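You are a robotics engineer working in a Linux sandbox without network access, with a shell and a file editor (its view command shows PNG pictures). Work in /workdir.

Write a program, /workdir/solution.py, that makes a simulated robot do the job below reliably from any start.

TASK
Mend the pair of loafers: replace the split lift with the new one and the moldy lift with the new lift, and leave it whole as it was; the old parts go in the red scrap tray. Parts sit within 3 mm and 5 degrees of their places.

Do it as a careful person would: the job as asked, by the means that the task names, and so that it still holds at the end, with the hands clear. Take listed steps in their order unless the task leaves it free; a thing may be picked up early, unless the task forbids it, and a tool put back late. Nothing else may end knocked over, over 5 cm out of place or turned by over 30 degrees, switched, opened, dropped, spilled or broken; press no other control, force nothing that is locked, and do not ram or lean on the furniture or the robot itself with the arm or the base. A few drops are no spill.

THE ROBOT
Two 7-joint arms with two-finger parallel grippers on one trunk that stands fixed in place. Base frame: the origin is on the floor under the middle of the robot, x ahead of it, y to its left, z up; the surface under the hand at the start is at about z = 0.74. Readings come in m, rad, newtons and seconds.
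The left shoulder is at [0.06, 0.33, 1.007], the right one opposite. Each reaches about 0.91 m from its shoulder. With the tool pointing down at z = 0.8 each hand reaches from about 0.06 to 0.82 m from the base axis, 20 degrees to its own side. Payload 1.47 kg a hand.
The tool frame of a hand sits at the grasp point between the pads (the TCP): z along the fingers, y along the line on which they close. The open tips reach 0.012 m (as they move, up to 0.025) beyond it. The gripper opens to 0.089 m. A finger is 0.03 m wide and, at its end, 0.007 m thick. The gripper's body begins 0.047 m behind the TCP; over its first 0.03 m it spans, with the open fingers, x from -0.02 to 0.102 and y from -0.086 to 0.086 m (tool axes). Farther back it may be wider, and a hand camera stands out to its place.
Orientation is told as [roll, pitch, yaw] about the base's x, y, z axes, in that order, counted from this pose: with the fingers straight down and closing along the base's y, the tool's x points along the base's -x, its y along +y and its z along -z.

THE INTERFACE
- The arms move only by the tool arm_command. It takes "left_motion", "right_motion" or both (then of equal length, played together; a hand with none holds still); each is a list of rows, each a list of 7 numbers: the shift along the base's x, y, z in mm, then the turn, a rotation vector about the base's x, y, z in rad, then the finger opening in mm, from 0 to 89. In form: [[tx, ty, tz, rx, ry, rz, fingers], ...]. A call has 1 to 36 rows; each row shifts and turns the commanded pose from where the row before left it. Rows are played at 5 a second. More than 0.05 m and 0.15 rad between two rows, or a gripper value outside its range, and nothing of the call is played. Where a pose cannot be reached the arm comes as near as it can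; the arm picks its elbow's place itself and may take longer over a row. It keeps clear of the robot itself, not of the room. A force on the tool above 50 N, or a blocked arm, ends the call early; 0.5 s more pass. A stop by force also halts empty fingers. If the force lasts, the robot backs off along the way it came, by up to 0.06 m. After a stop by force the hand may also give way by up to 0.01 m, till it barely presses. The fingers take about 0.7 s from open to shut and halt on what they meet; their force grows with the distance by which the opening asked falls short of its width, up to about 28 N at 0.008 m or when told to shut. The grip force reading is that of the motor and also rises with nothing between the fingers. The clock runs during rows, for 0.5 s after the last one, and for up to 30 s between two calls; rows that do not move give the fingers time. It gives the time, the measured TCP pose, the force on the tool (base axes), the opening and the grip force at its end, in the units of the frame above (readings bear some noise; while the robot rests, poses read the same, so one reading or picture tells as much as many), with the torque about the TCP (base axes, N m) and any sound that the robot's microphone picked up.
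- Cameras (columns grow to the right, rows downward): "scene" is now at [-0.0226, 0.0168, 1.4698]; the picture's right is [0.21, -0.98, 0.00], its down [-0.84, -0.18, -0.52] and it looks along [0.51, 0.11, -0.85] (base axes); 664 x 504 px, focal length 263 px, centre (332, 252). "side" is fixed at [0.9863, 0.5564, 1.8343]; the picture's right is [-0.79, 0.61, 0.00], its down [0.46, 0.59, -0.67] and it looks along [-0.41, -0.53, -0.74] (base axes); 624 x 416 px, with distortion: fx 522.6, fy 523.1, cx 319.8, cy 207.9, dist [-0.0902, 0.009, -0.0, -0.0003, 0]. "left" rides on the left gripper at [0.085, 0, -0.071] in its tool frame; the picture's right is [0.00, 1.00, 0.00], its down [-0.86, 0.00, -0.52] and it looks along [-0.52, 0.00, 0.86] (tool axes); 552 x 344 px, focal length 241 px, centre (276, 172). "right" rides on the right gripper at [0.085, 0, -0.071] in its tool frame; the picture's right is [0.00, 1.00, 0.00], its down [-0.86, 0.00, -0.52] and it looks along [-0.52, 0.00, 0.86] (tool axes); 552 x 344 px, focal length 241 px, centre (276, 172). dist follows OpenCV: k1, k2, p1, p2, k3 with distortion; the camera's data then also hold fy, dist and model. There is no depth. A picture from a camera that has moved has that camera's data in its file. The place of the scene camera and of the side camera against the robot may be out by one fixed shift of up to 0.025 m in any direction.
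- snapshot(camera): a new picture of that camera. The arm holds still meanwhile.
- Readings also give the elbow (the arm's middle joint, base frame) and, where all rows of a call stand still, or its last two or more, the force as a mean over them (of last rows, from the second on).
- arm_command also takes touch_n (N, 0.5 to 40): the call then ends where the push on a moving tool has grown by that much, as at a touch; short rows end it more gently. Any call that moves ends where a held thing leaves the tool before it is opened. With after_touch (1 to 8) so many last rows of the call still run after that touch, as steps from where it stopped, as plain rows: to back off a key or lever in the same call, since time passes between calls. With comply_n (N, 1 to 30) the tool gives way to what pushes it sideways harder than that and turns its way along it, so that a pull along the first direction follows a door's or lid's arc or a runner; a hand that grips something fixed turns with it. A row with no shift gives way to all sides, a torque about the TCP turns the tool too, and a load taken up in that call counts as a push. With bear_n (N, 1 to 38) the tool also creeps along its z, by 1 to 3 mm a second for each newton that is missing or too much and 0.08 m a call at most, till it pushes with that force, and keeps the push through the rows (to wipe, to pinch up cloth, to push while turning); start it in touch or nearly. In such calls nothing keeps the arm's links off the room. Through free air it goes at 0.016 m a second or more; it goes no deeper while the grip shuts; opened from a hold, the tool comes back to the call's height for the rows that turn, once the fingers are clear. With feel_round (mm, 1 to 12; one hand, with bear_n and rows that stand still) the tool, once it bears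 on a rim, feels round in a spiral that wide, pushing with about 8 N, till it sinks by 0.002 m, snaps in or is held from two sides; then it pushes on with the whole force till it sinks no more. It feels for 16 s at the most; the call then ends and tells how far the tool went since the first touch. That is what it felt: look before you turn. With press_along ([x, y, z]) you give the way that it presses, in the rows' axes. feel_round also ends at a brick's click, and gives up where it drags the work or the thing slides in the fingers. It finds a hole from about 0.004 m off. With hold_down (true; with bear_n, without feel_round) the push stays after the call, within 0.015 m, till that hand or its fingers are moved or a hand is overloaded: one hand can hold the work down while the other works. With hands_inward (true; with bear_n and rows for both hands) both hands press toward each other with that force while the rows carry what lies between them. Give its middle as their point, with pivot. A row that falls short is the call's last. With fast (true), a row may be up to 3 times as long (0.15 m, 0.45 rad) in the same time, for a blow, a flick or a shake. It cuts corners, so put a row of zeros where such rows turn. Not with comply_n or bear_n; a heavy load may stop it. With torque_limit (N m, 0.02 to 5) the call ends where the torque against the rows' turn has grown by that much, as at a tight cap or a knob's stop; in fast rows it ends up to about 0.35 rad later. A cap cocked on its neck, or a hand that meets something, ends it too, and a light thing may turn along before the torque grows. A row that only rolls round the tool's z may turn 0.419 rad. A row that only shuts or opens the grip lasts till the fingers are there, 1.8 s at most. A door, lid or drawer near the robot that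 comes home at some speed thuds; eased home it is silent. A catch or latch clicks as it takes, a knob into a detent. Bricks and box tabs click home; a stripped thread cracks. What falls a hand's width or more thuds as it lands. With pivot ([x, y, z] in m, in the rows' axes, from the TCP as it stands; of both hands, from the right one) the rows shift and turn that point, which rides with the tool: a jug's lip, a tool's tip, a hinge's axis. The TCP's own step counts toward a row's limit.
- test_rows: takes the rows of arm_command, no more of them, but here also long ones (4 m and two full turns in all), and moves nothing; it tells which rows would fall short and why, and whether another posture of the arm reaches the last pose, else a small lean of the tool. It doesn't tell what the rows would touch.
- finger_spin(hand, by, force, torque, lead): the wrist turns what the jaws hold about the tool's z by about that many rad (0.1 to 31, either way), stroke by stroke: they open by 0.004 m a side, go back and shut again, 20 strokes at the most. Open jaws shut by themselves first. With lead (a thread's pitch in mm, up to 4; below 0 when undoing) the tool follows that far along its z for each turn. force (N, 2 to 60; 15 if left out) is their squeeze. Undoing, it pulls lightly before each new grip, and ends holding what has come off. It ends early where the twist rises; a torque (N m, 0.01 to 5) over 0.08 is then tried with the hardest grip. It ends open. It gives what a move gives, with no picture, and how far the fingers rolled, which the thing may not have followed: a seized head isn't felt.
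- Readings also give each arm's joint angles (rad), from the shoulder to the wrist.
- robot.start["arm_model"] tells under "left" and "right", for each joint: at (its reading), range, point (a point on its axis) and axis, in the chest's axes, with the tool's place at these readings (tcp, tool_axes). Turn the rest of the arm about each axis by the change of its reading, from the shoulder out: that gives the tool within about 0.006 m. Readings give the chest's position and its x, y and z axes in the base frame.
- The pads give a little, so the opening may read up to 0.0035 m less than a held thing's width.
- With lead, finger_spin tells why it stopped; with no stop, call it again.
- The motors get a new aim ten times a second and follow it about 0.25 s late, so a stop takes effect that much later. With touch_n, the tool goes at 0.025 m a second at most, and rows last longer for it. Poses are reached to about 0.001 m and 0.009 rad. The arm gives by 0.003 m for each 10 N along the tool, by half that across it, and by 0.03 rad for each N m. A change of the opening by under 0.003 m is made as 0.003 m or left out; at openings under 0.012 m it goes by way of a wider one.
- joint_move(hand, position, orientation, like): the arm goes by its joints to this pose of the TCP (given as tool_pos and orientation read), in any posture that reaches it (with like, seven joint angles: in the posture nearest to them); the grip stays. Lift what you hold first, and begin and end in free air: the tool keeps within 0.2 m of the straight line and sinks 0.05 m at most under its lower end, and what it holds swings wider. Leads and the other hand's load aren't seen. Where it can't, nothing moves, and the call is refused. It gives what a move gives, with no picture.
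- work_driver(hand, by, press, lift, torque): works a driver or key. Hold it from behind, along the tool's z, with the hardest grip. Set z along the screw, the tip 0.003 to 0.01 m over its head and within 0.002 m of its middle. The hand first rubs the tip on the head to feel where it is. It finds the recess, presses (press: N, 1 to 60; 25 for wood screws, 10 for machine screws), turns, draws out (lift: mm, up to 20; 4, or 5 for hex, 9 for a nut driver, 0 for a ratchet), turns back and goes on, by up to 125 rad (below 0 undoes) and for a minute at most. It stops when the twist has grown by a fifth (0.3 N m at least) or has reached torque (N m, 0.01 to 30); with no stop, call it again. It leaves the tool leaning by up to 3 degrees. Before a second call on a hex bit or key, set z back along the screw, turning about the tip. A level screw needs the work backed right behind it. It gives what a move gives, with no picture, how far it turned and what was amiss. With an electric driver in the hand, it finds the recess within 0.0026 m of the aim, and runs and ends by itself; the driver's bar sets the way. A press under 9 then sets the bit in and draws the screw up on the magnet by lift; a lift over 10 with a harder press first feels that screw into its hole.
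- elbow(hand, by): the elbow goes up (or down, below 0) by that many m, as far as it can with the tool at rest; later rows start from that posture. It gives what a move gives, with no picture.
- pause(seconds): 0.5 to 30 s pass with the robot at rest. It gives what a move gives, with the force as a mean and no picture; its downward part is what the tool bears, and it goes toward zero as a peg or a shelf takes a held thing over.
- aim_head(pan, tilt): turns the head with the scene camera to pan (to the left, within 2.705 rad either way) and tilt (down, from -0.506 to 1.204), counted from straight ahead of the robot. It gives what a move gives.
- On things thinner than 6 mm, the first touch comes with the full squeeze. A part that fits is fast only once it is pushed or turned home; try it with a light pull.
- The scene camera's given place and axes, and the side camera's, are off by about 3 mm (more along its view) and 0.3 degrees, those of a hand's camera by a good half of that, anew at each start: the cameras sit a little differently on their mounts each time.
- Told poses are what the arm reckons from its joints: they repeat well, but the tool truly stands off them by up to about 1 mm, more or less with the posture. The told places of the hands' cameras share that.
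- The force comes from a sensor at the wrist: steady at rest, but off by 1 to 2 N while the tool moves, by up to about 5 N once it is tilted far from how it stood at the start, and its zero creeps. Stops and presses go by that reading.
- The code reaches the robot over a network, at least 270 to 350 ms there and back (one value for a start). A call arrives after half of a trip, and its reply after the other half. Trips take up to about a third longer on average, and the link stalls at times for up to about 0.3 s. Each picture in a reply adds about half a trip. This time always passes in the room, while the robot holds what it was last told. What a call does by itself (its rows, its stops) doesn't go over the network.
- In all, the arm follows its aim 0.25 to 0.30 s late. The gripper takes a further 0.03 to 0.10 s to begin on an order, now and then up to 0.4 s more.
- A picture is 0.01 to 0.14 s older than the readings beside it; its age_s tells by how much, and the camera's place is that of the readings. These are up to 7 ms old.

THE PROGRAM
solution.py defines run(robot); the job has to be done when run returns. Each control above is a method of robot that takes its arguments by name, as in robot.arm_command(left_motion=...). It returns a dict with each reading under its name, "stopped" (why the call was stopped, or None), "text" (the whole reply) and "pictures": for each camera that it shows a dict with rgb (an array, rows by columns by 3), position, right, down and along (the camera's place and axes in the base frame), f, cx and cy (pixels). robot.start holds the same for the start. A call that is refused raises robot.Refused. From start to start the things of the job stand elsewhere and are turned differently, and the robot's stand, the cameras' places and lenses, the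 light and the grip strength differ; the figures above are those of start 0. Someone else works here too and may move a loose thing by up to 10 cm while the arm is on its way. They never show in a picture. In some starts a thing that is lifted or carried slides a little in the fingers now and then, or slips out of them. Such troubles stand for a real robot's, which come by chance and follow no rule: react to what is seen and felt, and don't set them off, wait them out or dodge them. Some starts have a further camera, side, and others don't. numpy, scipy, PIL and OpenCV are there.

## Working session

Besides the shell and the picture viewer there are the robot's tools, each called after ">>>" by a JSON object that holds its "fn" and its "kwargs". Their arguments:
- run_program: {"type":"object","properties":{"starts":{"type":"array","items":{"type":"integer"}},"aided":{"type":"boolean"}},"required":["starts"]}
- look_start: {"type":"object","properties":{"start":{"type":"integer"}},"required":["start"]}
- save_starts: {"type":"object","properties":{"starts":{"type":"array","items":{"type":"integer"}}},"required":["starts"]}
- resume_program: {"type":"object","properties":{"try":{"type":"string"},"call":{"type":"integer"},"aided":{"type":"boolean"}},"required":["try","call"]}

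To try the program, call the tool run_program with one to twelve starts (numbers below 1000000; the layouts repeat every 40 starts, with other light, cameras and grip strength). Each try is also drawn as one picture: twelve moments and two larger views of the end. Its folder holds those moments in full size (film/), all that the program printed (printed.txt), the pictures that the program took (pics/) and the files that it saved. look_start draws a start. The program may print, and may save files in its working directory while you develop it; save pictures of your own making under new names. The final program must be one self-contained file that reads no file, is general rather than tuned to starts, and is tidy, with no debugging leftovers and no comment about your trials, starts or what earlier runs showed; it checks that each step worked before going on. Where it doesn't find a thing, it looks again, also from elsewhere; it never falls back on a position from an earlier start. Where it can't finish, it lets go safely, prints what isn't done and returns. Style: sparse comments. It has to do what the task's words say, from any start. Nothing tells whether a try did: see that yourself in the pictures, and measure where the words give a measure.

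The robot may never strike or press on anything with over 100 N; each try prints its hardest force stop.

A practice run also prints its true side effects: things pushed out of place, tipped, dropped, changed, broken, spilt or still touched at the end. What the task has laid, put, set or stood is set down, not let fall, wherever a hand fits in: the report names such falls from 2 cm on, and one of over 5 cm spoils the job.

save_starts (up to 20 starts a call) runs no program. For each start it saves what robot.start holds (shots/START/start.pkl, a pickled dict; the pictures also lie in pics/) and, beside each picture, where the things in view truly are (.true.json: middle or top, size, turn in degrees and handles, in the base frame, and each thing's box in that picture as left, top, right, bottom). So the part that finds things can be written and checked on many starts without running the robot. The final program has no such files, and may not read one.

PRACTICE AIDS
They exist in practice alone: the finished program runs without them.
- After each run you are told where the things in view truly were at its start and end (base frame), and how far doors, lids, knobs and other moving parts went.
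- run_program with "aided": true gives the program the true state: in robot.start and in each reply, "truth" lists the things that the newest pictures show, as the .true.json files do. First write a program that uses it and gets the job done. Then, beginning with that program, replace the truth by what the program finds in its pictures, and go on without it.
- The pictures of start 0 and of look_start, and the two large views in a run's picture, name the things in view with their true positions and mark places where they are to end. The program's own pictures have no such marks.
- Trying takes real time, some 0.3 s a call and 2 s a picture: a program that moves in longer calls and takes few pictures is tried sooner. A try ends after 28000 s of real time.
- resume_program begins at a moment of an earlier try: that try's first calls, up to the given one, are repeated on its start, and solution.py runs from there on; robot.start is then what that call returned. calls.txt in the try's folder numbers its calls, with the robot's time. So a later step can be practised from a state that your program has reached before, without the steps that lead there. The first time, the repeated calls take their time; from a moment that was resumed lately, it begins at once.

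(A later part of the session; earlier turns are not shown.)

>>> {"fn": "run_program", "kwargs": {"starts": [0,1,3,4,7,12,5,9,13,14,15,16], "aided": true}}

```text
start 0: the program ran to its end; ended at 605 s after 344 calls; force stops 0; side effects: none; picture: runs/016_start0/film.png
truly, at the start (base frame, m): new lift middle [0.641, 0.063, 0.744], turned 53.0 degrees; brown lift middle [0.528, -0.038, 0.851], turned -180.0 degrees; new lift middle [0.316, -0.071, 0.744], turned 59.0 degrees; brown lift middle [0.392, -0.038, 0.851], turned -180.0 degrees; black heel cap middle [0.528, -0.038, 0.861], turned -180.0 degrees; black heel cap middle [0.392, -0.038, 0.861], turned -180.0 degrees; split lift middle [0.528, -0.038, 0.842], turned -180.0 degrees; moldy lift middle [0.392, -0.038, 0.842], turned -180.0 degrees; red scrap tray top [0.35, 0.12, 0.744], turned -180.0 degrees; red scrap tray middle [0.35, 0.12, 0.752], turned -180.0 degrees; leaflet middle [0.482, -0.318, 0.873], turned 180.0 degrees
truly, at the end (base frame, m): new lift middle [0.528, -0.038, 0.842], turned 180.0 degrees; brown lift middle [0.528, -0.038, 0.851], turned -180.0 degrees; new lift middle [0.392, -0.038, 0.842], turned -180.0 degrees; brown lift middle [0.392, -0.038, 0.851], turned -180.0 degrees; black heel cap middle [0.528, -0.038, 0.861], turned -180.0 degrees; black heel cap middle [0.392, -0.038, 0.861], turned 180.0 degrees; split lift middle [0.359, 0.118, 0.748], turned 90.0 degrees; moldy lift middle [0.328, 0.118, 0.757], turned 90.0 degrees; red scrap tray top [0.371, 0.117, 0.744], turned 180.0 degrees; red scrap tray middle [0.371, 0.117, 0.752], turned 180.0 degrees; leaflet middle [0.482, -0.318, 0.873], turned 180.0 degrees; sign mast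 middle [0.765, -0.1, 0.834], turned 0.0 degrees; medium post middle [0.745, -0.025, 0.778], turned -180.0 degrees
Setback: the tray has moved.
Both loafers are mended.

start 1: the program ran to its end; ended at 574 s after 337 calls; force stops 0; side effects: none; picture: runs/016_start1/film.png
truly, at the start (base frame, m): new lift middle [0.653, -0.001, 0.744], turned 41.0 degrees; brown lift middle [0.578, -0.188, 0.851], turned -180.0 degrees; new lift middle [0.541, -0.081, 0.744], turned 28.0 degrees; brown lift middle [0.442, -0.188, 0.851], turned -180.0 degrees; black heel cap middle [0.578, -0.188, 0.861], turned -180.0 degrees; black heel cap middle [0.442, -0.188, 0.861], turned -180.0 degrees; split lift middle [0.578, -0.188, 0.842], turned -180.0 degrees; moldy lift middle [0.442, -0.188, 0.842], turned -180.0 degrees; red scrap tray top [0.4, -0.03, 0.744], turned -180.0 degrees; red scrap tray middle [0.4, -0.03, 0.752], turned -180.0 degrees; leaflet middle [0.547, -0.475, 0.873], turned -174.0 degrees
truly, at the end (base frame, m): new lift middle [0.578, -0.188, 0.842], turned 180.0 degrees; brown lift middle [0.578, -0.188, 0.851], turned 179.0 degrees; new lift middle [0.442, -0.188, 0.842], turned -180.0 degrees; brown lift middle [0.442, -0.188, 0.851], turned 180.0 degrees; black heel cap middle [0.578, -0.188, 0.861], turned -180.0 degrees; black heel cap middle [0.442, -0.188, 0.861], turned 180.0 degrees; split lift middle [0.391, -0.031, 0.748], turned -89.0 degrees; moldy lift middle [0.41, -0.032, 0.757], turned 91.0 degrees; red scrap tray top [0.38, -0.031, 0.744], turned -179.0 degrees; red scrap tray middle [0.38, -0.031, 0.752], turned -179.0 degrees; leaflet middle [0.547, -0.475, 0.873], turned -174.0 degrees;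 sign mast middle [0.815, -0.25, 0.834], turned 0.0 degrees; medium post middle [0.795, -0.175, 0.778], turned -180.0 degrees
Setback: the tray has moved.
Both loafers are mended.

start 3: the program ran to its end; ended at 341 s after 209 calls; force stops 0; side effects: heel old0 on the floor; heel scrap was pushed out of place; heel scrap was dropped, not set down; picture: runs/016_start3/film.png
truly, at the start (base frame, m): new lift middle [0.729, 0.002, 0.744], turned 53.0 degrees; brown lift middle [0.628, -0.038, 0.851], turned 180.0 degrees; new lift middle [0.674, 0.114, 0.744], turned 167.0 degrees; brown lift middle [0.492, -0.038, 0.851], turned 180.0 degrees; black heel cap middle [0.628, -0.038, 0.861], turned 180.0 degrees; black heel cap middle [0.492, -0.038, 0.861], turned 180.0 degrees; split lift middle [0.628, -0.038, 0.842], turned 180.0 degrees; moldy lift middle [0.492, -0.038, 0.842], turned 180.0 degrees; red scrap tray top [0.504, 0.124, 0.744], turned -8.0 degrees; red scrap tray middle [0.504, 0.124, 0.752], turned -8.0 degrees; leaflet middle [0.674, -0.332, 0.873], turned -176.0 degrees
truly, at the end (base frame, m): new lift middle [0.729, 0.002, 0.744], turned 53.0 degrees; brown lift middle [0.741, 0.161, 0.744], turned 120.0 degrees; new lift middle [0.674, 0.114, 0.744], turned 167.0 degrees; brown lift middle [0.492, -0.038, 0.851], turned 180.0 degrees; black heel cap middle [0.388, 0.041, 0.745], turned 180.0 degrees; black heel cap middle [0.492, -0.038, 0.861], turned 180.0 degrees; split lift middle [0.474, 0.857, 0.004], turned 46.0 degrees; moldy lift middle [0.492, -0.038, 0.842], turned 180.0 degrees; sign mast middle [0.865, -0.1, 0.834], turned 0.0 degrees; medium post middle [0.845, -0.025, 0.778], turned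 -180.0 degrees; sign mast middle [0.93, -0.1, 0.834], turned -180.0 degrees; short post middle [0.9, -0.025, 0.768], turned -180.0 degrees; leaflet middle [0.674, -0.332, 0.873], turned -176.0 degrees; pink baby loafer middle [0.836, 0.105, 0.765], turned -176.0 degrees; long post middle [0.955, -0.025, 0.788], turned -180.0 degrees; yellow baby slip-on shoe middle [0.914, 0.105, 0.77], turned -178.0 degrees
Setback: the new lift is not where it was.
Setback: the new lift is not where it was.
Setback: the scrap tray was not found.
Setback: the scrap tray was not found.
Setback: the scrap tray was not found.
Setback: the scrap tray was not found.
Setback: the scrap tray was not found.
Setback: the scrap tray was not found.
Setback: the scrap tray was not found.
Not finished: the heel that had the split lift is not mended.

start 4: the program ran to its end; ended at 352 s after 224 calls; force stops 0; side effects: heel scrap was pushed out of place; heel old0 is still touched; heel scrap is still touched; picture: runs/016_start4/film.png
truly, at the start (base frame, m): new lift middle [0.694, 0.122, 0.744], turned 2.0 degrees; brown lift middle [0.648, 0.028, 0.851], turned -135.0 degrees; new lift middle [0.543, -0.17, 0.744], turned 15.0 degrees; brown lift middle [0.552, -0.068, 0.851], turned -135.0 degrees; black heel cap middle [0.648, 0.028, 0.861], turned -135.0 degrees; black heel cap middle [0.552, -0.068, 0.861], turned -135.0 degrees; split lift middle [0.648, 0.028, 0.842], turned -135.0 degrees; moldy lift middle [0.552, -0.068, 0.842], turned -135.0 degrees; red scrap tray top [0.41, 0.014, 0.744], turned -135.0 degrees; red scrap tray middle [0.41, 0.014, 0.752], turned -135.0 degrees
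truly, at the end (base frame, m): new lift middle [0.694, 0.122, 0.744], turned 2.0 degrees; brown lift middle [0.534, 0.111, 0.744], turned -165.0 degrees; new lift middle [0.543, -0.17, 0.744], turned 15.0 degrees; brown lift middle [0.552, -0.068, 0.851], turned -135.0 degrees; black heel cap middle [0.621, 0.175, 0.745], turned -135.0 degrees; black heel cap middle [0.552, -0.068, 0.861], turned -135.0 degrees; split lift middle [0.743, 0.055, 1.023], turned -67.0 degrees; moldy lift middle [0.552, -0.068, 0.842], turned -135.0 degrees; red scrap tray top [0.765, 0.065, 1.028], turned -158.0 degrees; red scrap tray middle [0.762, 0.064, 1.035], turned -158.0 degrees; sign mast middle [0.859, 0.152, 0.834], turned 45.0 degrees; medium post middle [0.792, 0.191, 0.778], turned -135.0 degrees; sign mast middle [0.905, 0.198, 0.834], turned -135.0 degrees; short post middle [0.831, 0.23, 0.768], turned -135.0 degrees; leaflet middle [0.876, -0.19, 0.873], turned -136.0 degrees; long post middle [0.87, 0.269, 0.788], turned -135.0 degrees
Setback: the new lift is not where it was.
Setback: the scrap tray was not found.
Setback: the scrap tray was not found.
Setback: the scrap tray was not found.
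Setback: the scrap tray was not found.
Setback: the scrap tray was not found.
Setback: the scrap tray was not found.
Setback: the scrap tray was not found.
Setback: the scrap tray was not found.
Not finished: the heel that had the split lift is not mended.

start 7: the program ran to its end; ended at 629 s after 389 calls; force stops 0; side effects: heel old0 on the floor; heel old1 on the floor; heel scrap was pushed out of place; heel scrap was dropped, not set down; picture: runs/016_start7/film.png
truly, at the start (base frame, m): new lift middle [0.707, -0.119, 0.744], turned 166.0 degrees; brown lift middle [0.578, -0.088, 0.851], turned 180.0 degrees; new lift middle [0.357, -0.075, 0.744], turned 144.0 degrees; brown lift middle [0.442, -0.088, 0.851], turned 180.0 degrees; black heel cap middle [0.578, -0.088, 0.861], turned 180.0 degrees; black heel cap middle [0.442, -0.088, 0.861], turned 180.0 degrees; split lift middle [0.578, -0.088, 0.842], turned 180.0 degrees; moldy lift middle [0.442, -0.088, 0.842], turned 180.0 degrees; red scrap tray top [0.4, 0.07, 0.744], turned -180.0 degrees; red scrap tray middle [0.4, 0.07, 0.752], turned -180.0 degrees; leaflet middle [0.536, -0.414, 0.873], turned 179.0 degrees
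truly, at the end (base frame, m): new lift middle [0.578, -0.088, 0.842], turned 180.0 degrees; brown lift middle [0.578, -0.088, 0.851], turned 180.0 degrees; new lift middle [0.357, -0.075, 0.744], turned 144.0 degrees; brown lift middle [0.617, 0.052, 0.744], turned -90.0 degrees; black heel cap middle [0.578, -0.088, 0.861], turned 180.0 degrees; black heel cap middle [0.539, 0.045, 0.745], turned 180.0 degrees; moldy lift middle [0.456, 0.693, 0.004], turned 106.0 degrees; red scrap tray top [1.395, 0.371, 0.004], turned 28.0 degrees; sign mast middle [0.815, -0.15, 0.834], turned 0.0 degrees; medium post middle [0.795, -0.075, 0.778], turned -180.0 degrees; sign mast middle [0.88, -0.15, 0.834], turned -180.0 degrees; short post middle [0.85, -0.075, 0.768], turned -180.0 degrees; pink baby loafer middle [0.786, 0.055, 0.765], turned -176.0 degrees; long post middle [0.905, -0.075, 0.788], turned -180.0 degrees; yellow baby slip-on shoe middle [0.864, 0.055, 0.77], turned -178.0 degrees; leaflet middle [0.536, -0.414, 0.873], turned 179.0 degrees
Setback: the new lift is not where it was.
Setback: the tray has moved.
Setback: the scrap tray was not found.
Setback: the scrap tray was not found.
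Setback: the scrap tray was not found.
Setback: the scrap tray was not found.
Setback: the scrap tray was not found.
Setback: the scrap tray was not found.
Setback: the scrap tray was not found.
Setback: the scrap tray was not found.
Not finished: the heel that had the moldy lift is not mended.

start 12: the program ran to its end; ended at 684 s after 399 calls; force stops 0; side effects: heel scrap was pushed out of place; picture: runs/016_start12/film.png
truly, at the start (base frame, m): new lift middle [0.313, -0.023, 0.744], turned 35.0 degrees; brown lift middle [0.528, -0.038, 0.851], turned -180.0 degrees; new lift middle [0.653, -0.125, 0.744], turned -133.0 degrees; brown lift middle [0.392, -0.038, 0.851], turned -180.0 degrees; black heel cap middle [0.528, -0.038, 0.861], turned -180.0 degrees; black heel cap middle [0.392, -0.038, 0.861], turned -180.0 degrees; split lift middle [0.528, -0.038, 0.842], turned -180.0 degrees; moldy lift middle [0.392, -0.038, 0.842], turned -180.0 degrees; red scrap tray top [0.461, 0.094, 0.744], turned 2.0 degrees; red scrap tray middle [0.461, 0.094, 0.752], turned 2.0 degrees; leaflet middle [0.543, -0.347, 0.873], turned -174.0 degrees
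truly, at the end (base frame, m): new lift middle [0.311, -0.022, 0.744], turned 34.0 degrees; brown lift middle [0.528, -0.038, 0.851], turned -180.0 degrees; new lift middle [0.529, -0.038, 0.842], turned -180.0 degrees; brown lift middle [0.279, -0.122, 0.744], turned -105.0 degrees; black heel cap middle [0.528, -0.038, 0.861], turned 179.0 degrees; black heel cap middle [0.321, 0.118, 0.745], turned 180.0 degrees; split lift middle [0.197, -0.013, 0.742], turned -82.0 degrees; moldy lift middle [0.218, -0.009, 0.755], turned 79.0 degrees; red scrap tray top [0.242, -0.01, 0.746], turned 171.0 degrees; sign mast middle [0.765, -0.1, 0.834], turned 0.0 degrees; sign mast middle [0.83, -0.1, 0.834], turned -180.0 degrees; medium post middle [0.745, -0.025, 0.778], turned -180.0 degrees; leaflet middle [0.543, -0.347, 0.873], turned -174.0 degrees; short post middle [0.8, -0.025, 0.768], turned -180.0 degrees; long post middle [0.855, -0.025, 0.788], turned -180.0 degrees; pink baby loafer middle [0.736, 0.105, 0.765], turned -176.0 degrees
Setback: the new lift is not where it was.
Setback: the brown lift is not where it was.
Setback: the fingers did not get round the heel cap.
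Setback: the tray has moved.
Setback: no new lift was found within reach.
Setback: no new lift was found within reach.
Setback: no new lift was found within reach.
Setback: no new lift was found within reach.
Setback: no new lift was found within reach.
Setback: no new lift was found within reach.
Setback: no new lift was found within reach.
Not finished: the heel that had the moldy lift is not mended.

start 5: the program ran to its end; ended at 721 s after 433 calls; force stops 0; side effects: none; picture: runs/016_start5/film.png
truly, at the start (base frame, m): new lift middle [0.706, -0.029, 0.744], turned 72.0 degrees; brown lift middle [0.578, -0.188, 0.851], turned -180.0 degrees; new lift middle [0.718, -0.197, 0.744], turned 176.0 degrees; brown lift middle [0.442, -0.188, 0.851], turned -180.0 degrees; black heel cap middle [0.578, -0.188, 0.861], turned -180.0 degrees; black heel cap middle [0.442, -0.188, 0.861], turned -180.0 degrees; split lift middle [0.578, -0.188, 0.842], turned -180.0 degrees; moldy lift middle [0.442, -0.188, 0.842], turned -180.0 degrees; red scrap tray top [0.482, -0.027, 0.744], turned 178.0 degrees; red scrap tray middle [0.482, -0.027, 0.752], turned 178.0 degrees; leaflet middle [0.548, -0.5, 0.873], turned -174.0 degrees
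truly, at the end (base frame, m): new lift middle [0.578, -0.188, 0.842], turned -180.0 degrees; brown lift middle [0.578, -0.187, 0.851], turned 180.0 degrees; new lift middle [0.442, -0.188, 0.842], turned -180.0 degrees; brown lift middle [0.442, -0.188, 0.851], turned -180.0 degrees; black heel cap middle [0.578, -0.188, 0.861], turned -180.0 degrees; black heel cap middle [0.442, -0.188, 0.861], turned -180.0 degrees; split lift middle [0.468, -0.022, 0.748], turned -99.0 degrees; moldy lift middle [0.477, -0.023, 0.757], turned 86.0 degrees; red scrap tray top [0.506, -0.025, 0.744], turned 176.0 degrees; red scrap tray middle [0.506, -0.025, 0.752], turned 176.0 degrees; leaflet middle [0.548, -0.5, 0.873], turned -174.0 degrees; sign mast middle [0.815, -0.25, 0.834], turned 0.0 degrees; medium post middle [0.795, -0.175, 0.778], turned -180.0 degrees
Setback: something is in the way of the heel cap.
Setback: the tray is not where it was.
Both loafers are mended.

start 9: the program ran to its end; ended at 434 s after 284 calls; force stops 0; side effects: none; picture: runs/016_start9/film.png
truly, at the start (base frame, m): new lift middle [0.596, 0.092, 0.744], turned -6.0 degrees; brown lift middle [0.628, -0.038, 0.851], turned -180.0 degrees; new lift middle [0.726, -0.002, 0.744], turned -24.0 degrees; brown lift middle [0.492, -0.038, 0.851], turned -180.0 degrees; black heel cap middle [0.628, -0.038, 0.861], turned -180.0 degrees; black heel cap middle [0.492, -0.038, 0.861], turned -180.0 degrees; split lift middle [0.628, -0.038, 0.842], turned -180.0 degrees; moldy lift middle [0.492, -0.038, 0.842], turned -180.0 degrees; red scrap tray top [0.45, 0.12, 0.744], turned -180.0 degrees; red scrap tray middle [0.45, 0.12, 0.752], turned -180.0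 degrees; leaflet middle [0.601, -0.367, 0.873], turned -179.0 degrees
truly, at the end (base frame, m): new lift middle [0.628, -0.038, 0.842], turned 180.0 degrees; brown lift middle [0.628, -0.038, 0.851], turned 180.0 degrees; new lift middle [0.726, -0.002, 0.744], turned -24.0 degrees; brown lift middle [0.492, -0.038, 0.851], turned -180.0 degrees; black heel cap middle [0.628, -0.038, 0.861], turned -180.0 degrees; black heel cap middle [0.492, -0.038, 0.861], turned -180.0 degrees; split lift middle [0.422, 0.12, 0.748], turned -89.0 degrees; moldy lift middle [0.492, -0.038, 0.842], turned -180.0 degrees; red scrap tray top [0.422, 0.12, 0.744], turned 180.0 degrees; sign mast middle [0.865, -0.1, 0.834], turned 0.0 degrees; medium post middle [0.845, -0.025, 0.778], turned -180.0 degrees; red scrap tray middle [0.422, 0.12, 0.752], turned 180.0 degrees; pink baby loafer middle [0.836, 0.105, 0.765], turned -176.0 degrees; sign mast middle [0.93, -0.1, 0.834], turned -180.0 degrees; leaflet middle [0.601, -0.367, 0.873], turned -179.0 degrees; short post middle [0.9, -0.025, 0.768], turned -180.0 degrees
Setback: the heel cap did not click.
Setback: the heel cap did not click.
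Setback: the heel cap did not click.
Setback: the heel cap did not click.
Setback: the heel cap did not click.
Setback: the heel cap did not click.
Setback: the heel cap did not click.
Setback: the heel cap did not click.
Setback: the heel cap did not click.
Not finished: the heel that had the split lift is not mended.

start 13: the program ran to its end; ended at 346 s after 214 calls; force stops 0; side effects: heel scrap was pushed out of place; heel old0 is still touched; heel scrap is still touched; picture: runs/016_start13/film.png
truly, at the start (base frame, m): new lift middle [0.627, -0.003, 0.744], turned 98.0 degrees; brown lift middle [0.578, -0.138, 0.851], turned -180.0 degrees; new lift middle [0.708, -0.217, 0.744], turned 147.0 degrees; brown lift middle [0.442, -0.138, 0.851], turned -180.0 degrees; black heel cap middle [0.578, -0.138, 0.861], turned -180.0 degrees; black heel cap middle [0.442, -0.138, 0.861], turned -180.0 degrees; split lift middle [0.578, -0.138, 0.842], turned -180.0 degrees; moldy lift middle [0.442, -0.138, 0.842], turned -180.0 degrees; red scrap tray top [0.4, 0.02, 0.744], turned -180.0 degrees; red scrap tray middle [0.4, 0.02, 0.752], turned -180.0 degrees; leaflet middle [0.521, -0.454, 0.873], turned -176.0 degrees
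truly, at the end (base frame, m): new lift middle [0.627, -0.003, 0.744], turned 98.0 degrees; brown lift middle [0.537, -0.007, 0.744], turned 180.0 degrees; new lift middle [0.708, -0.217, 0.744], turned 147.0 degrees; brown lift middle [0.442, -0.138, 0.851], turned -180.0 degrees; black heel cap middle [0.681, -0.062, 0.745], turned -180.0 degrees; black heel cap middle [0.442, -0.138, 0.861], turned -180.0 degrees; split lift middle [0.662, -0.211, 1.025], turned 110.0 degrees; moldy lift middle [0.442, -0.138, 0.842], turned -180.0 degrees; red scrap tray top [0.683, -0.203, 1.029], turned -158.0 degrees; red scrap tray middle [0.68, -0.204, 1.036], turned -158.0 degrees; sign mast middle [0.83, -0.216, 0.834], turned 2.0 degrees; sign mast middle [0.88, -0.2, 0.834], turned -180.0 degrees; medium post middle [0.795, -0.125, 0.778], turned -180.0 degrees; leaflet middle [0.521, -0.454, 0.873], turned -176.0 degrees; short post middle [0.85, -0.125, 0.768], turned -180.0 degrees; long post middle [0.905, -0.125, 0.788], turned -180.0 degrees
Setback: the new lift is not where it was.
Setback: the new lift is not where it was.
Setback: the scrap tray was not found.
Setback: the scrap tray was not found.
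Setback: the scrap tray was not found.
Setback: the scrap tray was not found.
Setback: the scrap tray was not found.
Setback: the scrap tray was not found.
Setback: the scrap tray was not found.
Not finished: the heel that had the split lift is not mended.

start 14: the program ran to its end; ended at 651 s after 377 calls; force stops 0; side effects: heel scrap was pushed out of place; picture: runs/016_start14/film.png
truly, at the start (base frame, m): new lift middle [0.64, 0.111, 0.744], turned 104.0 degrees; brown lift middle [0.528, -0.038, 0.851], turned -180.0 degrees; new lift middle [0.611, -0.051, 0.744], turned -29.0 degrees; brown lift middle [0.392, -0.038, 0.851], turned -180.0 degrees; black heel cap middle [0.528, -0.038, 0.861], turned -180.0 degrees; black heel cap middle [0.392, -0.038, 0.861], turned -180.0 degrees; split lift middle [0.528, -0.038, 0.842], turned -180.0 degrees; moldy lift middle [0.392, -0.038, 0.842], turned -180.0 degrees; red scrap tray top [0.471, 0.112, 0.744], turned 164.0 degrees; red scrap tray middle [0.471, 0.112, 0.752], turned 164.0 degrees; leaflet middle [0.594, -0.346, 0.873], turned -176.0 degrees
truly, at the end (base frame, m): new lift middle [0.528, -0.038, 0.842], turned 179.0 degrees; brown lift middle [0.529, -0.038, 0.851], turned -180.0 degrees; new lift middle [0.392, -0.038, 0.842], turned 180.0 degrees; brown lift middle [0.392, -0.038, 0.851], turned 180.0 degrees; black heel cap middle [0.528, -0.038, 0.861], turned -180.0 degrees; black heel cap middle [0.392, -0.038, 0.861], turned -180.0 degrees; split lift middle [0.504, 0.118, 0.753], turned 90.0 degrees; moldy lift middle [0.493, 0.112, 0.763], turned 73.0 degrees; red scrap tray top [0.52, 0.099, 0.75], turned 163.0 degrees; red scrap tray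 middle [0.52, 0.1, 0.758], turned 163.0 degrees; leaflet middle [0.594, -0.346, 0.873], turned -176.0 degrees; sign mast middle [0.765, -0.1, 0.834], turned 0.0 degrees; medium post middle [0.745, -0.025, 0.778], turned -180.0 degrees
Setback: the brown lift is not where it was.
Setback: the tray has moved.
Both loafers are mended.

start 15: the program ran to its end; ended at 350 s after 216 calls; force stops 0; side effects: heel scrap was pushed out of place; heel old0 is still touched; heel scrap is still touched; picture: runs/016_start15/film.png
truly, at the start (base frame, m): new lift middle [0.736, -0.064, 0.744], turned -6.0 degrees; brown lift middle [0.628, -0.138, 0.851], turned -180.0 degrees; new lift middle [0.599, 0.045, 0.744], turned 92.0 degrees; brown lift middle [0.492, -0.138, 0.851], turned -180.0 degrees; black heel cap middle [0.628, -0.138, 0.861], turned -180.0 degrees; black heel cap middle [0.492, -0.138, 0.861], turned -180.0 degrees; split lift middle [0.628, -0.138, 0.842], turned -180.0 degrees; moldy lift middle [0.492, -0.138, 0.842], turned -180.0 degrees; red scrap tray top [0.45, 0.02, 0.744], turned -180.0 degrees; red scrap tray middle [0.45, 0.02, 0.752], turned -180.0 degrees; leaflet middle [0.607, -0.437, 0.873], turned -176.0 degrees
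truly, at the end (base frame, m): new lift middle [0.736, -0.064, 0.744], turned -6.0 degrees; brown lift middle [0.733, -0.245, 0.744], turned 90.0 degrees; new lift middle [0.599, 0.045, 0.744], turned 92.0 degrees; brown lift middle [0.492, -0.138, 0.851], turned -180.0 degrees; black heel cap middle [0.661, -0.006, 0.745], turned -165.0 degrees; black heel cap middle [0.492, -0.138, 0.861], turned -180.0 degrees; split lift middle [0.714, -0.21, 1.026], turned 109.0 degrees; moldy lift middle [0.492, -0.138, 0.842], turned -180.0 degrees; red scrap tray top [0.696, -0.219, 1.009], turned 23.0 degrees; red scrap tray middle [0.692, -0.22, 1.016], turned 23.0 degrees; sign mast middle [0.865, -0.2, 0.834], turned 0.0 degrees; sign mast middle [0.93, -0.2, 0.834], turned -180.0 degrees; medium post middle [0.845, -0.125, 0.778], turned -180.0 degrees; leaflet middle [0.607, -0.437, 0.873], turned -176.0 degrees; short post middle [0.9, -0.125, 0.768], turned -180.0 degrees; long post middle [0.955, -0.125, 0.788], turned -180.0 degrees
Setback: the new lift is not where it was.
Setback: the new lift is not where it was.
Setback: the scrap tray was not found.
Setback: the scrap tray was not found.
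Setback: the scrap tray was not found.
Setback: the scrap tray was not found.
Setback: the scrap tray was not found.
Setback: the scrap tray was not found.
Setback: the scrap tray was not found.
Not finished: the heel that had the split lift is not mended.

start 16: the program ran to its end; ended at 324 s after 196 calls; force stops 0; side effects: heel scrap was pushed out of place; heel old0 is still touched; heel scrap is still touched; picture: runs/016_start16/film.png
truly, at the start (base frame, m): new lift middle [0.755, 0.157, 0.744], turned -55.0 degrees; brown lift middle [0.628, -0.038, 0.851], turned -180.0 degrees; new lift middle [0.705, 0.03, 0.744], turned -95.0 degrees; brown lift middle [0.492, -0.038, 0.851], turned -180.0 degrees; black heel cap middle [0.628, -0.038, 0.861], turned -180.0 degrees; black heel cap middle [0.492, -0.038, 0.861], turned -180.0 degrees; split lift middle [0.628, -0.038, 0.842], turned -180.0 degrees; moldy lift middle [0.492, -0.038, 0.842], turned -180.0 degrees; red scrap tray top [0.536, 0.135, 0.744], turned -28.0 degrees; red scrap tray middle [0.536, 0.135, 0.752], turned -28.0 degrees; leaflet middle [0.629, -0.334, 0.873], turned 176.0 degrees
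truly, at the end (base frame, m): new lift middle [0.755, 0.157, 0.744], turned -55.0 degrees; brown lift middle [0.421, 0.083, 0.744], turned 172.0 degrees; new lift middle [0.705, 0.03, 0.744], turned -95.0 degrees; brown lift middle [0.492, -0.038, 0.851], turned -180.0 degrees; black heel cap middle [0.669, 0.095, 0.745], turned 177.0 degrees; black heel cap middle [0.492, -0.038, 0.861], turned -180.0 degrees; split lift middle [0.719, -0.076, 1.027], turned 46.0 degrees; moldy lift middle [0.492, -0.038, 0.842], turned -180.0 degrees; red scrap tray top [0.71, -0.065, 1.009], turned -44.0 degrees; red scrap tray middle [0.707, -0.062, 1.016], turned -44.0 degrees; sign mast middle [0.865, -0.1, 0.834], turned 0.0 degrees; medium post middle [0.845, -0.025, 0.778], turned -180.0 degrees; sign mast middle [0.93, -0.1, 0.834], turned -180.0 degrees; short post middle [0.9, -0.025, 0.768], turned -180.0 degrees; long post middle [0.955, -0.025, 0.788], turned -180.0 degrees; pink baby loafer middle [0.836, 0.105, 0.765], turned -176.0 degrees
Setback: the new lift is not where it was.
Setback: the new lift is not where it was.
Setback: the new lift is not where it was.
Setback: the scrap tray was not found.
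Setback: the scrap tray was not found.
Setback: the scrap tray was not found.
Setback: the scrap tray was not found.
Setback: the scrap tray was not found.
Setback: the scrap tray was not found.
Not finished: the heel that had the split lift is not mended.
```

```bash
cd /workdir && cat p1_base.py p2_arm.py p3_view.py
```

```text
"""Re-heel a pair of loafers: swap the bad lift of each heel for a new one and scrap the old ones."""
import copy

import cv2
import numpy as np
from scipy import ndimage
from scipy.optimize import linprog
from scipy.spatial.transform import Rotation

UP = np.array([0.0, 0.0, 1.0])
FINGERS_DOWN = np.diag([-1.0, 1.0, -1.0])
HANDS = ("left", "right")
FREEDOMS = ("x", "y", "z", "pitch", "roll", "yaw")
TABLE = 0.74
LENS = np.array([0.085, 0.0, -0.071])
LENS_AXES = np.array([[0.0, 1.0, 0.0], [-0.8561, 0.0, -0.5168], [-0.5168, 0.0, 0.8561]])
STRETCH = 0.638
OLD = ("split lift", "moldy lift")

# A tint is lightness, warmth and greenness of the log colour; the ranges are counted from the bench top's tint.
TINT = np.array([[1 / 3, 1 / 3, 1 / 3], [1.133, 0.133, -0.867], [-0.5, 1.0, -0.5]], np.float32)
COLOURS = {
    "bench": ((-0.9, 0.2), (-0.25, 0.15), (-0.04, 0.12)),
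    "dark": ((-4.0, -0.7), (-2.0, 0.0), (-0.25, 0.1)),
    "tray": ((-2.5, 0.2), (0.1, 2.5), (-1.5, -0.26)),
    "heel cap": ((-4.0, -0.65), (-2.0, -0.1), (-0.25, 0.06)),
    "brown lift": ((-2.6, -0.2), (0.3, 1.5), (-0.33, -0.03)),
    "new lift": ((-1.8, 0.5), (0.17, 1.1), (-0.05, 0.18)),
    "moldy lift": ((-2.0, 0.2), (-0.4, 0.5), (0.07, 0.5)),
    "split lift": ((-1.8, -0.05), (-0.32, 0.3), (-0.2, -0.02)),
}


class Trouble(Exception):
    """A step that could not be completed."""


def wrap(angle):
    return (angle + np.pi) % (2 * np.pi) - np.pi


def turn(vector):
    return Rotation.from_rotvec(vector).as_matrix()


def about_z(angle):
    c, s = np.cos(angle), np.sin(angle)
    return np.array([[c, -s, 0.0], [s, c, 0.0], [0.0, 0.0, 1.0]])


def box(xs, ys, zs):
    return np.array([[x, y, z] for x in xs for y in ys for z in zs])


def mesh(xs, ys, z=0.0):
    x, y = np.meshgrid(xs, ys)
    return np.stack([x, y, np.full_like(x, z)], axis=-1)


def prism(outline, *levels):
    return np.array([[x, y, z] for z in levels for x, y in outline])


def tip_reach(opening):
    """How far the fingertips stand beyond the TCP; the fingers swing on 55 mm links."""
    return np.sqrt(0.055 ** 2 - (opening / 2 - 0.0095) ** 2) - 0.0298


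class Pose:
    """A place and axes: of a thing (the middle of its underside) or of the tool."""

    def __init__(self, place, axes):
        self.place, self.axes = np.array(place, float), axes

    @classmethod
    def flat(cls, place, yaw):
        return cls(place, about_z(yaw))

    @classmethod
    def hand(cls, place, yaw, lean=0.0):
        """Fingers down, leaning about the closing line; a positive lean raises the camera."""
        return cls(place, about_z(yaw) @ FINGERS_DOWN @ turn([0.0, lean, 0.0]))

    @property
    def yaw(self):
        return np.arctan2(-self.axes[0, 1], self.axes[1, 1])

    @property
    def lean(self):
        return np.arctan2(self.axes[2, 0], -self.axes[2, 2])

    def to_world(self, points):
        return np.asarray(points) @ self.axes.T + self.place

    def to_local(self, points):
        return (np.asarray(points) - self.place) @ self.axes

    def __matmul__(self, other):
        return Pose(self.to_world(other.place), self.axes @ other.axes)

    def inverse(self):
        return Pose(-self.place @ self.axes, self.axes.T)

    def moved(self, by):
        """Shifted and turned along and about its own axes."""
        return Pose(self.to_world(by[:3]), self.axes @ turn(by[3:]))

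    def shifted(self, by):
        return Pose(self.place + by, self.axes)

    def at_height(self, z):
        return Pose([*self.place[:2], z], self.axes)

    def distance(self, other):
        return np.linalg.norm((self.place - other.place)[:2])


class Chain:
    """Kinematics of one arm, with the elbow kept above the line from shoulder to wrist."""

    def __init__(self, model, origin, axes):
        self.at = np.array(model["at"])
        self.range = np.array(model["range"])
        self.points = np.array(model["point"]) @ axes + origin
        self.axes = np.array(model["axis"]) @ axes
        self.axes /= np.linalg.norm(self.axes, axis=1, keepdims=True)
        self.tool = Pose(np.array(model["tcp"]) @ axes + origin,
                         Rotation.from_matrix((np.array(model["tool_axes"]) @ axes).T).as_matrix())
        self.shoulder = self.points[0]
        self.sense = np.sign(self.axes[0, 2])
        self.room = max(self.sprawl(self.at) - 0.015, 0.47)

    def forward(self, joints):
        link = Pose(np.zeros(3), np.eye(3))
        points, axes = [], []
        for point, axis, step in zip(self.points, self.axes, turn(self.axes * (joints - self.at)[:, None])):
            points.append(link.to_world(point))
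            axes.append(link.axes @ axis)
            link = link @ Pose(point - step @ point, step)
        return link @ self.tool, np.array(points), np.array(axes)

    def sprawl(self, joints):
        """How far the elbow's housing stands out to the side; beyond its first place there may be furniture."""
        _, points, axes = self.forward(joints)
        return -self.sense * points[3, 1] + 0.11 * abs(axes[3, 1]) + 0.045 * np.sqrt(max(0, 1 - axes[3, 1] ** 2))

    def bearing(self, place):
        return np.arctan2(place[1] - self.shoulder[1], place[0] - self.shoulder[0])

    def stretch(self, pose):
        """Distance from the shoulder to the wrist's bend."""
        x, y, z = pose.to_local(self.shoulder)
        return np.hypot(z + 0.247, np.hypot(x, y) - 0.076)

    def within_reach(self, pose):
        """The pose, moved as far towards the shoulder or away from it as is needed to reach it."""
        outward = about_z(self.bearing(pose.place))[:, 0]
        for _ in range(200):
            if self.stretch(pose) <= STRETCH:
                break
            pose = pose.shifted(-0.001 * outward)
        options = (pose.shifted(way * outward) for way in np.arange(0, 0.15, 0.005))
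        return next((option for option in options if self.solve(option, margin=0.1) is not None), pose)

    def solve(self, pose, margin=0.35):
        """Joint angles for a pose, or None where it is not comfortably in reach."""
        if not 0.17 < self.stretch(pose) <= STRETCH:
            return None
        joints = np.array([self.sense * self.bearing(pose.to_world([0, 0, -0.247])), 0.3, 0, 1.7, 0, 1.4, 0])
        joints[6] = self.sense * wrap(self.forward(joints)[0].yaw - pose.yaw)
        free = [0, 1, 3, 4, 5, 6]
        for _ in range(60):
            tool, points, spins = self.forward(joints)
            miss = np.r_[pose.place - tool.place, 0.3 * Rotation.from_matrix(pose.axes @ tool.axes.T).as_rotvec()]
            if np.linalg.norm(miss) < 1e-4:
                joints[6] = wrap(joints[6])
                inside = np.all((joints > self.range[:, 0] + 0.05) & (joints < self.range[:, 1] - 0.05))
                easy = abs(joints[6]) < 3.1 - margin and self.sprawl(joints) < self.room - 0.03 * (margin - 0.35)
                return joints if inside and easy else None
            jac = np.c_[np.cross(spins, tool.place - points), 0.3 * spins].T[:, free]
            step = jac.T @ np.linalg.solve(jac @ jac.T + 1e-4 * np.eye(6), miss)
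            joints[free] += step * min(1.0, 0.4 / np.abs(step).max())
        return None


class Arm:
    """One arm: keeps track of the commanded pose and turns goals into rows."""

    def __init__(self, robot, name):
        self.robot, self.name = robot, name
        self.state = robot.start
        self.chain = Chain(self.state["arm_model"][name], np.array(self.state["chest position"]),
                           np.array(self.state["chest axes"]))
        self.aim = self.tool
        self.aperture = 0.089
        self.holding = False
        self.sounds = []
        self.bench_tint = None
        self.lens, self.calibrated = LENS, False
        self.idle_force = np.zeros(3)

    def read(self, what):
        return np.array(self.state[f"{self.name}_{what}"])

    @property
    def tool(self):
        return Pose(self.read("tool_pos"), Rotation.from_euler("xyz", self.read("orientation")).as_matrix() @ FINGERS_DOWN)

    @property
    def opening(self):
        return float(self.read("opening"))

    def look(self):
        view = View(self.robot.snapshot(camera=self.name)["pictures"][self.name], self.tool, self.lens, self.opening)
        if self.bench_tint is not None:
            view.tint -= self.bench_tint
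        return view

    def reaches(self, pose):
        """Whether the hand can work at that pose and come straight down to it."""
        return all(self.chain.solve(pose.shifted(rise * UP)) is not None for rise in (0.1, 0.0))

    def play(self, poses, **options):
        """Pass through the poses, one row each. Returns why the arm stopped early, or None."""
        for first in range(0, len(poses), 36):
            origin, rows = self.aim, []
            for pose in poses[first:first + 36]:
                spin = Rotation.from_matrix(pose.axes @ self.aim.axes.T).as_rotvec()
                rows.append([*(1000 * (pose.place - self.aim.place)).tolist(), *spin.tolist(), 1000 * float(self.aperture)])
                self.aim = pose
            self.state = self.robot.arm_command(**{f"{self.name}_motion": rows}, **options)
            self.sounds.append(str(self.state.get("heard")))
            stopped = self.state["stopped"] or ("out of reach" if "out of reach" in self.state["text"] else None)
            if stopped and "on the row's line" in stopped:
                line = self.aim.place - origin.place
                self.aim = origin.shifted(line * ((self.tool.place - origin.place) @ line) / max(line @ line, 1e-12))
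            elif stopped:
                self.aim = self.tool
            self.check_hold()
            if stopped:
                return stopped
        return None

    def check_hold(self):
        if self.holding and self.opening < 0.045:
            self.holding = False
            raise Trouble(f"a part slipped out of the {self.name} hand")

    def shift(self, by, step=0.02, **options):
        count = max(1, int(np.ceil(np.linalg.norm(by) / step)))
        return self.play([self.aim.shifted(by * (k + 1) / count) for k in range(count)], **options)

    def lower(self, z, force, step=0.005):
        """Go straight down to a height or a touch. Returns how far above that height the tool ends."""
        self.shift((z - self.aim.place[2]) * UP, step, touch_n=force)
        return self.tool.place[2] - z

    def fingers(self, aperture):
        self.aperture, self.idle_force = aperture, self.read("force")
        self.play([self.aim] * 4)
        return self.opening

    def go(self, goal):
        """A short straight move, eased at both ends."""
        spin = Rotation.from_matrix(self.aim.axes.T @ goal.axes).as_rotvec()
        span = np.r_[self.aim.to_local(goal.place), spin]
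        count = int(np.ceil(max(np.linalg.norm(span[:3]) / 0.03, np.linalg.norm(spin) / 0.12, 0.1))) + 1
        speed = np.r_[0.5, np.ones(count - 2), 0.5]
        stopped = self.play([self.chain.within_reach(self.aim.moved(share * span)) for share in np.cumsum(speed) / speed.sum()])
        if stopped:
            raise Trouble(f"the {self.name} arm stopped on its way: {stopped}")

    def posture(self, pose):
        joints = self.chain.solve(self.chain.within_reach(pose), margin=0.1)
        if joints is None:
            raise Trouble(f"the {self.name} hand cannot reach {np.round(pose.place, 3)}")
        return joints

    def sweep(self, start, goal):
        """The poses that the tool passes on a swing."""
        return [self.chain.forward(joints)[0] for joints in np.linspace(self.posture(start), self.posture(goal), 30)]

    def swing(self, goal):
        """A long move; going by the joints keeps the elbow up and in."""
        try:
            self.jump(self.posture(goal))
        except self.robot.Refused:
            self.go(goal)

    def viewpoint(self, eye, target):
        """A pose that brings the camera near the eye point, with the target in plain view above the fingers."""
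        options = []
        inward = -about_z(self.chain.bearing(eye))[:, 0]
        for yaw in np.arange(0, 2 * np.pi, np.pi / 8):
            for lean in (0.0, 0.15, 0.3, 0.45):
                tool = Pose.hand(eye, yaw, lean).moved([*-LENS, 0, 0, 0])
                for back in (0.0, 0.03, -0.03, 0.06, -0.06, 0.1, -0.1, 0.15, 0.2):
                    sight = target - eye - back * inward
                    askew = np.arccos(np.clip(sight @ tool.axes @ [-0.42, 0.0, 0.907] / np.linalg.norm(sight), -1, 1))
                    cost = abs(back) / 0.03 + (askew / 0.25) ** 2 + 0.7 * abs(wrap(yaw - self.aim.yaw))
                    options.append((cost, tool.shifted(back * inward)))
        options.sort(key=lambda option: option[0])
        return next((tool for _, tool in options if self.chain.solve(tool) is not None), self.aim)

    def jump(self, joints):
        tool = self.chain.forward(joints)[0]
        angles = Rotation.from_matrix(tool.axes @ FINGERS_DOWN).as_euler("xyz")
        self.state = self.robot.joint_move(hand=self.name, position=tool.place.tolist(), orientation=angles.tolist(),
                                           like=joints.tolist())
        self.aim = self.tool if self.state["stopped"] else tool
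        self.check_hold()
        if self.state["stopped"]:
            raise Trouble(f"the {self.name} arm stopped on its way: {self.state['stopped']}")

    def rest(self):
        """Wait high in front of the shoulder, elbow in, out of the other arm's way."""
        self.jump(np.array([0.3, 0.1, 0.0, 0.9, 0.0, 1.1, 0.0]))

    def wake(self):
        """Come over the bench, fingers down and the last joint in the middle of its range."""
        bearing = 0.5 * self.chain.sense
        self.swing(Pose.hand(self.chain.shoulder + about_z(bearing) @ [0.5, 0, 0.07], bearing + np.pi))


def matches(tint, kind):
    low, high = np.array(COLOURS[kind]).T
    return np.all((tint > low) & (tint < high), axis=-1)


class View:
    """A hand camera's picture, with the fingers masked out."""

    def __init__(self, picture, tool, lens, opening):
        self.eye, self.axes = tool.to_world(lens), LENS_AXES @ tool.axes.T
        self.focal, self.centre = picture["f"], np.array([picture["cx"], picture["cy"]]) - 0.5
        self.rgb = np.asarray(picture["rgb"], np.float32)
        self.tone = np.sqrt(cv2.GaussianBlur(self.rgb, (0, 0), 0.7) + 4)
        self.tint = np.log(cv2.GaussianBlur(self.rgb, (0, 0), 1.0) + 4) @ TINT.T
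        self.clear = np.ones(self.rgb.shape[:2], np.float32)
        half, tip = opening / 2, tip_reach(opening)
        for side in (-1, 1):
            for ys, zs in (((0, 0.009), (-0.03, 0.002)), ((0, 0.016), (-0.06, -0.022)), ((0, 0.042), (-0.075, -0.046))):
                self.hide(tool.to_world(box((-0.018, 0.018), side * (half + np.array(ys)), tip + np.array(zs))))

    def paint(self, image, points, value):
        cv2.fillConvexPoly(image, cv2.convexHull(np.round(self.project(points)).astype(np.int32)), value)

    def hide(self, points):
        self.paint(self.clear, points, 0.0)

    def project(self, points):
        seen = (points - self.eye) @ self.axes.T
        return np.clip(self.centre + self.focal * seen[..., :2] / np.maximum(seen[..., 2:], 1e-3), -9999, 9999)

    @staticmethod
    def read(image, pixels):
        grid = pixels.reshape(-1, pixels.shape[-2], 2).astype(np.float32)
        values = cv2.remap(image, grid, None, cv2.INTER_LINEAR, borderMode=cv2.BORDER_CONSTANT)
        return values.reshape(pixels.shape[:-1] + image.shape[2:])

    def sample(self, image, points):
        return self.read(image, self.project(points))

    def sees(self, points):
        return self.sample(self.clear, points) > 0.99

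    def colour(self, points):
        """Median tint at those of the points that are in view; not a number if too few are."""
        seen = self.sees(points)
        return np.median(self.sample(self.tint, points)[seen], axis=0) if seen.sum() >= 5 else np.full(3, np.nan)

    def shows(self, kind):
        """Where the picture has that kind's colour; the tint must have been set against the bench top's."""
        return (matches(self.tint, kind) * self.clear).astype(np.float32)

    def shifted(self, by):
        view = copy.copy(self)
        view.eye = self.eye + by
        return view

    def silhouette(self, kind):
        """The same view with no edges but those round that kind's colour."""
        view = copy.copy(self)
        view.tone = 8 * cv2.GaussianBlur(self.shows(kind), (0, 0), 1.0)[..., None]
        return view
```

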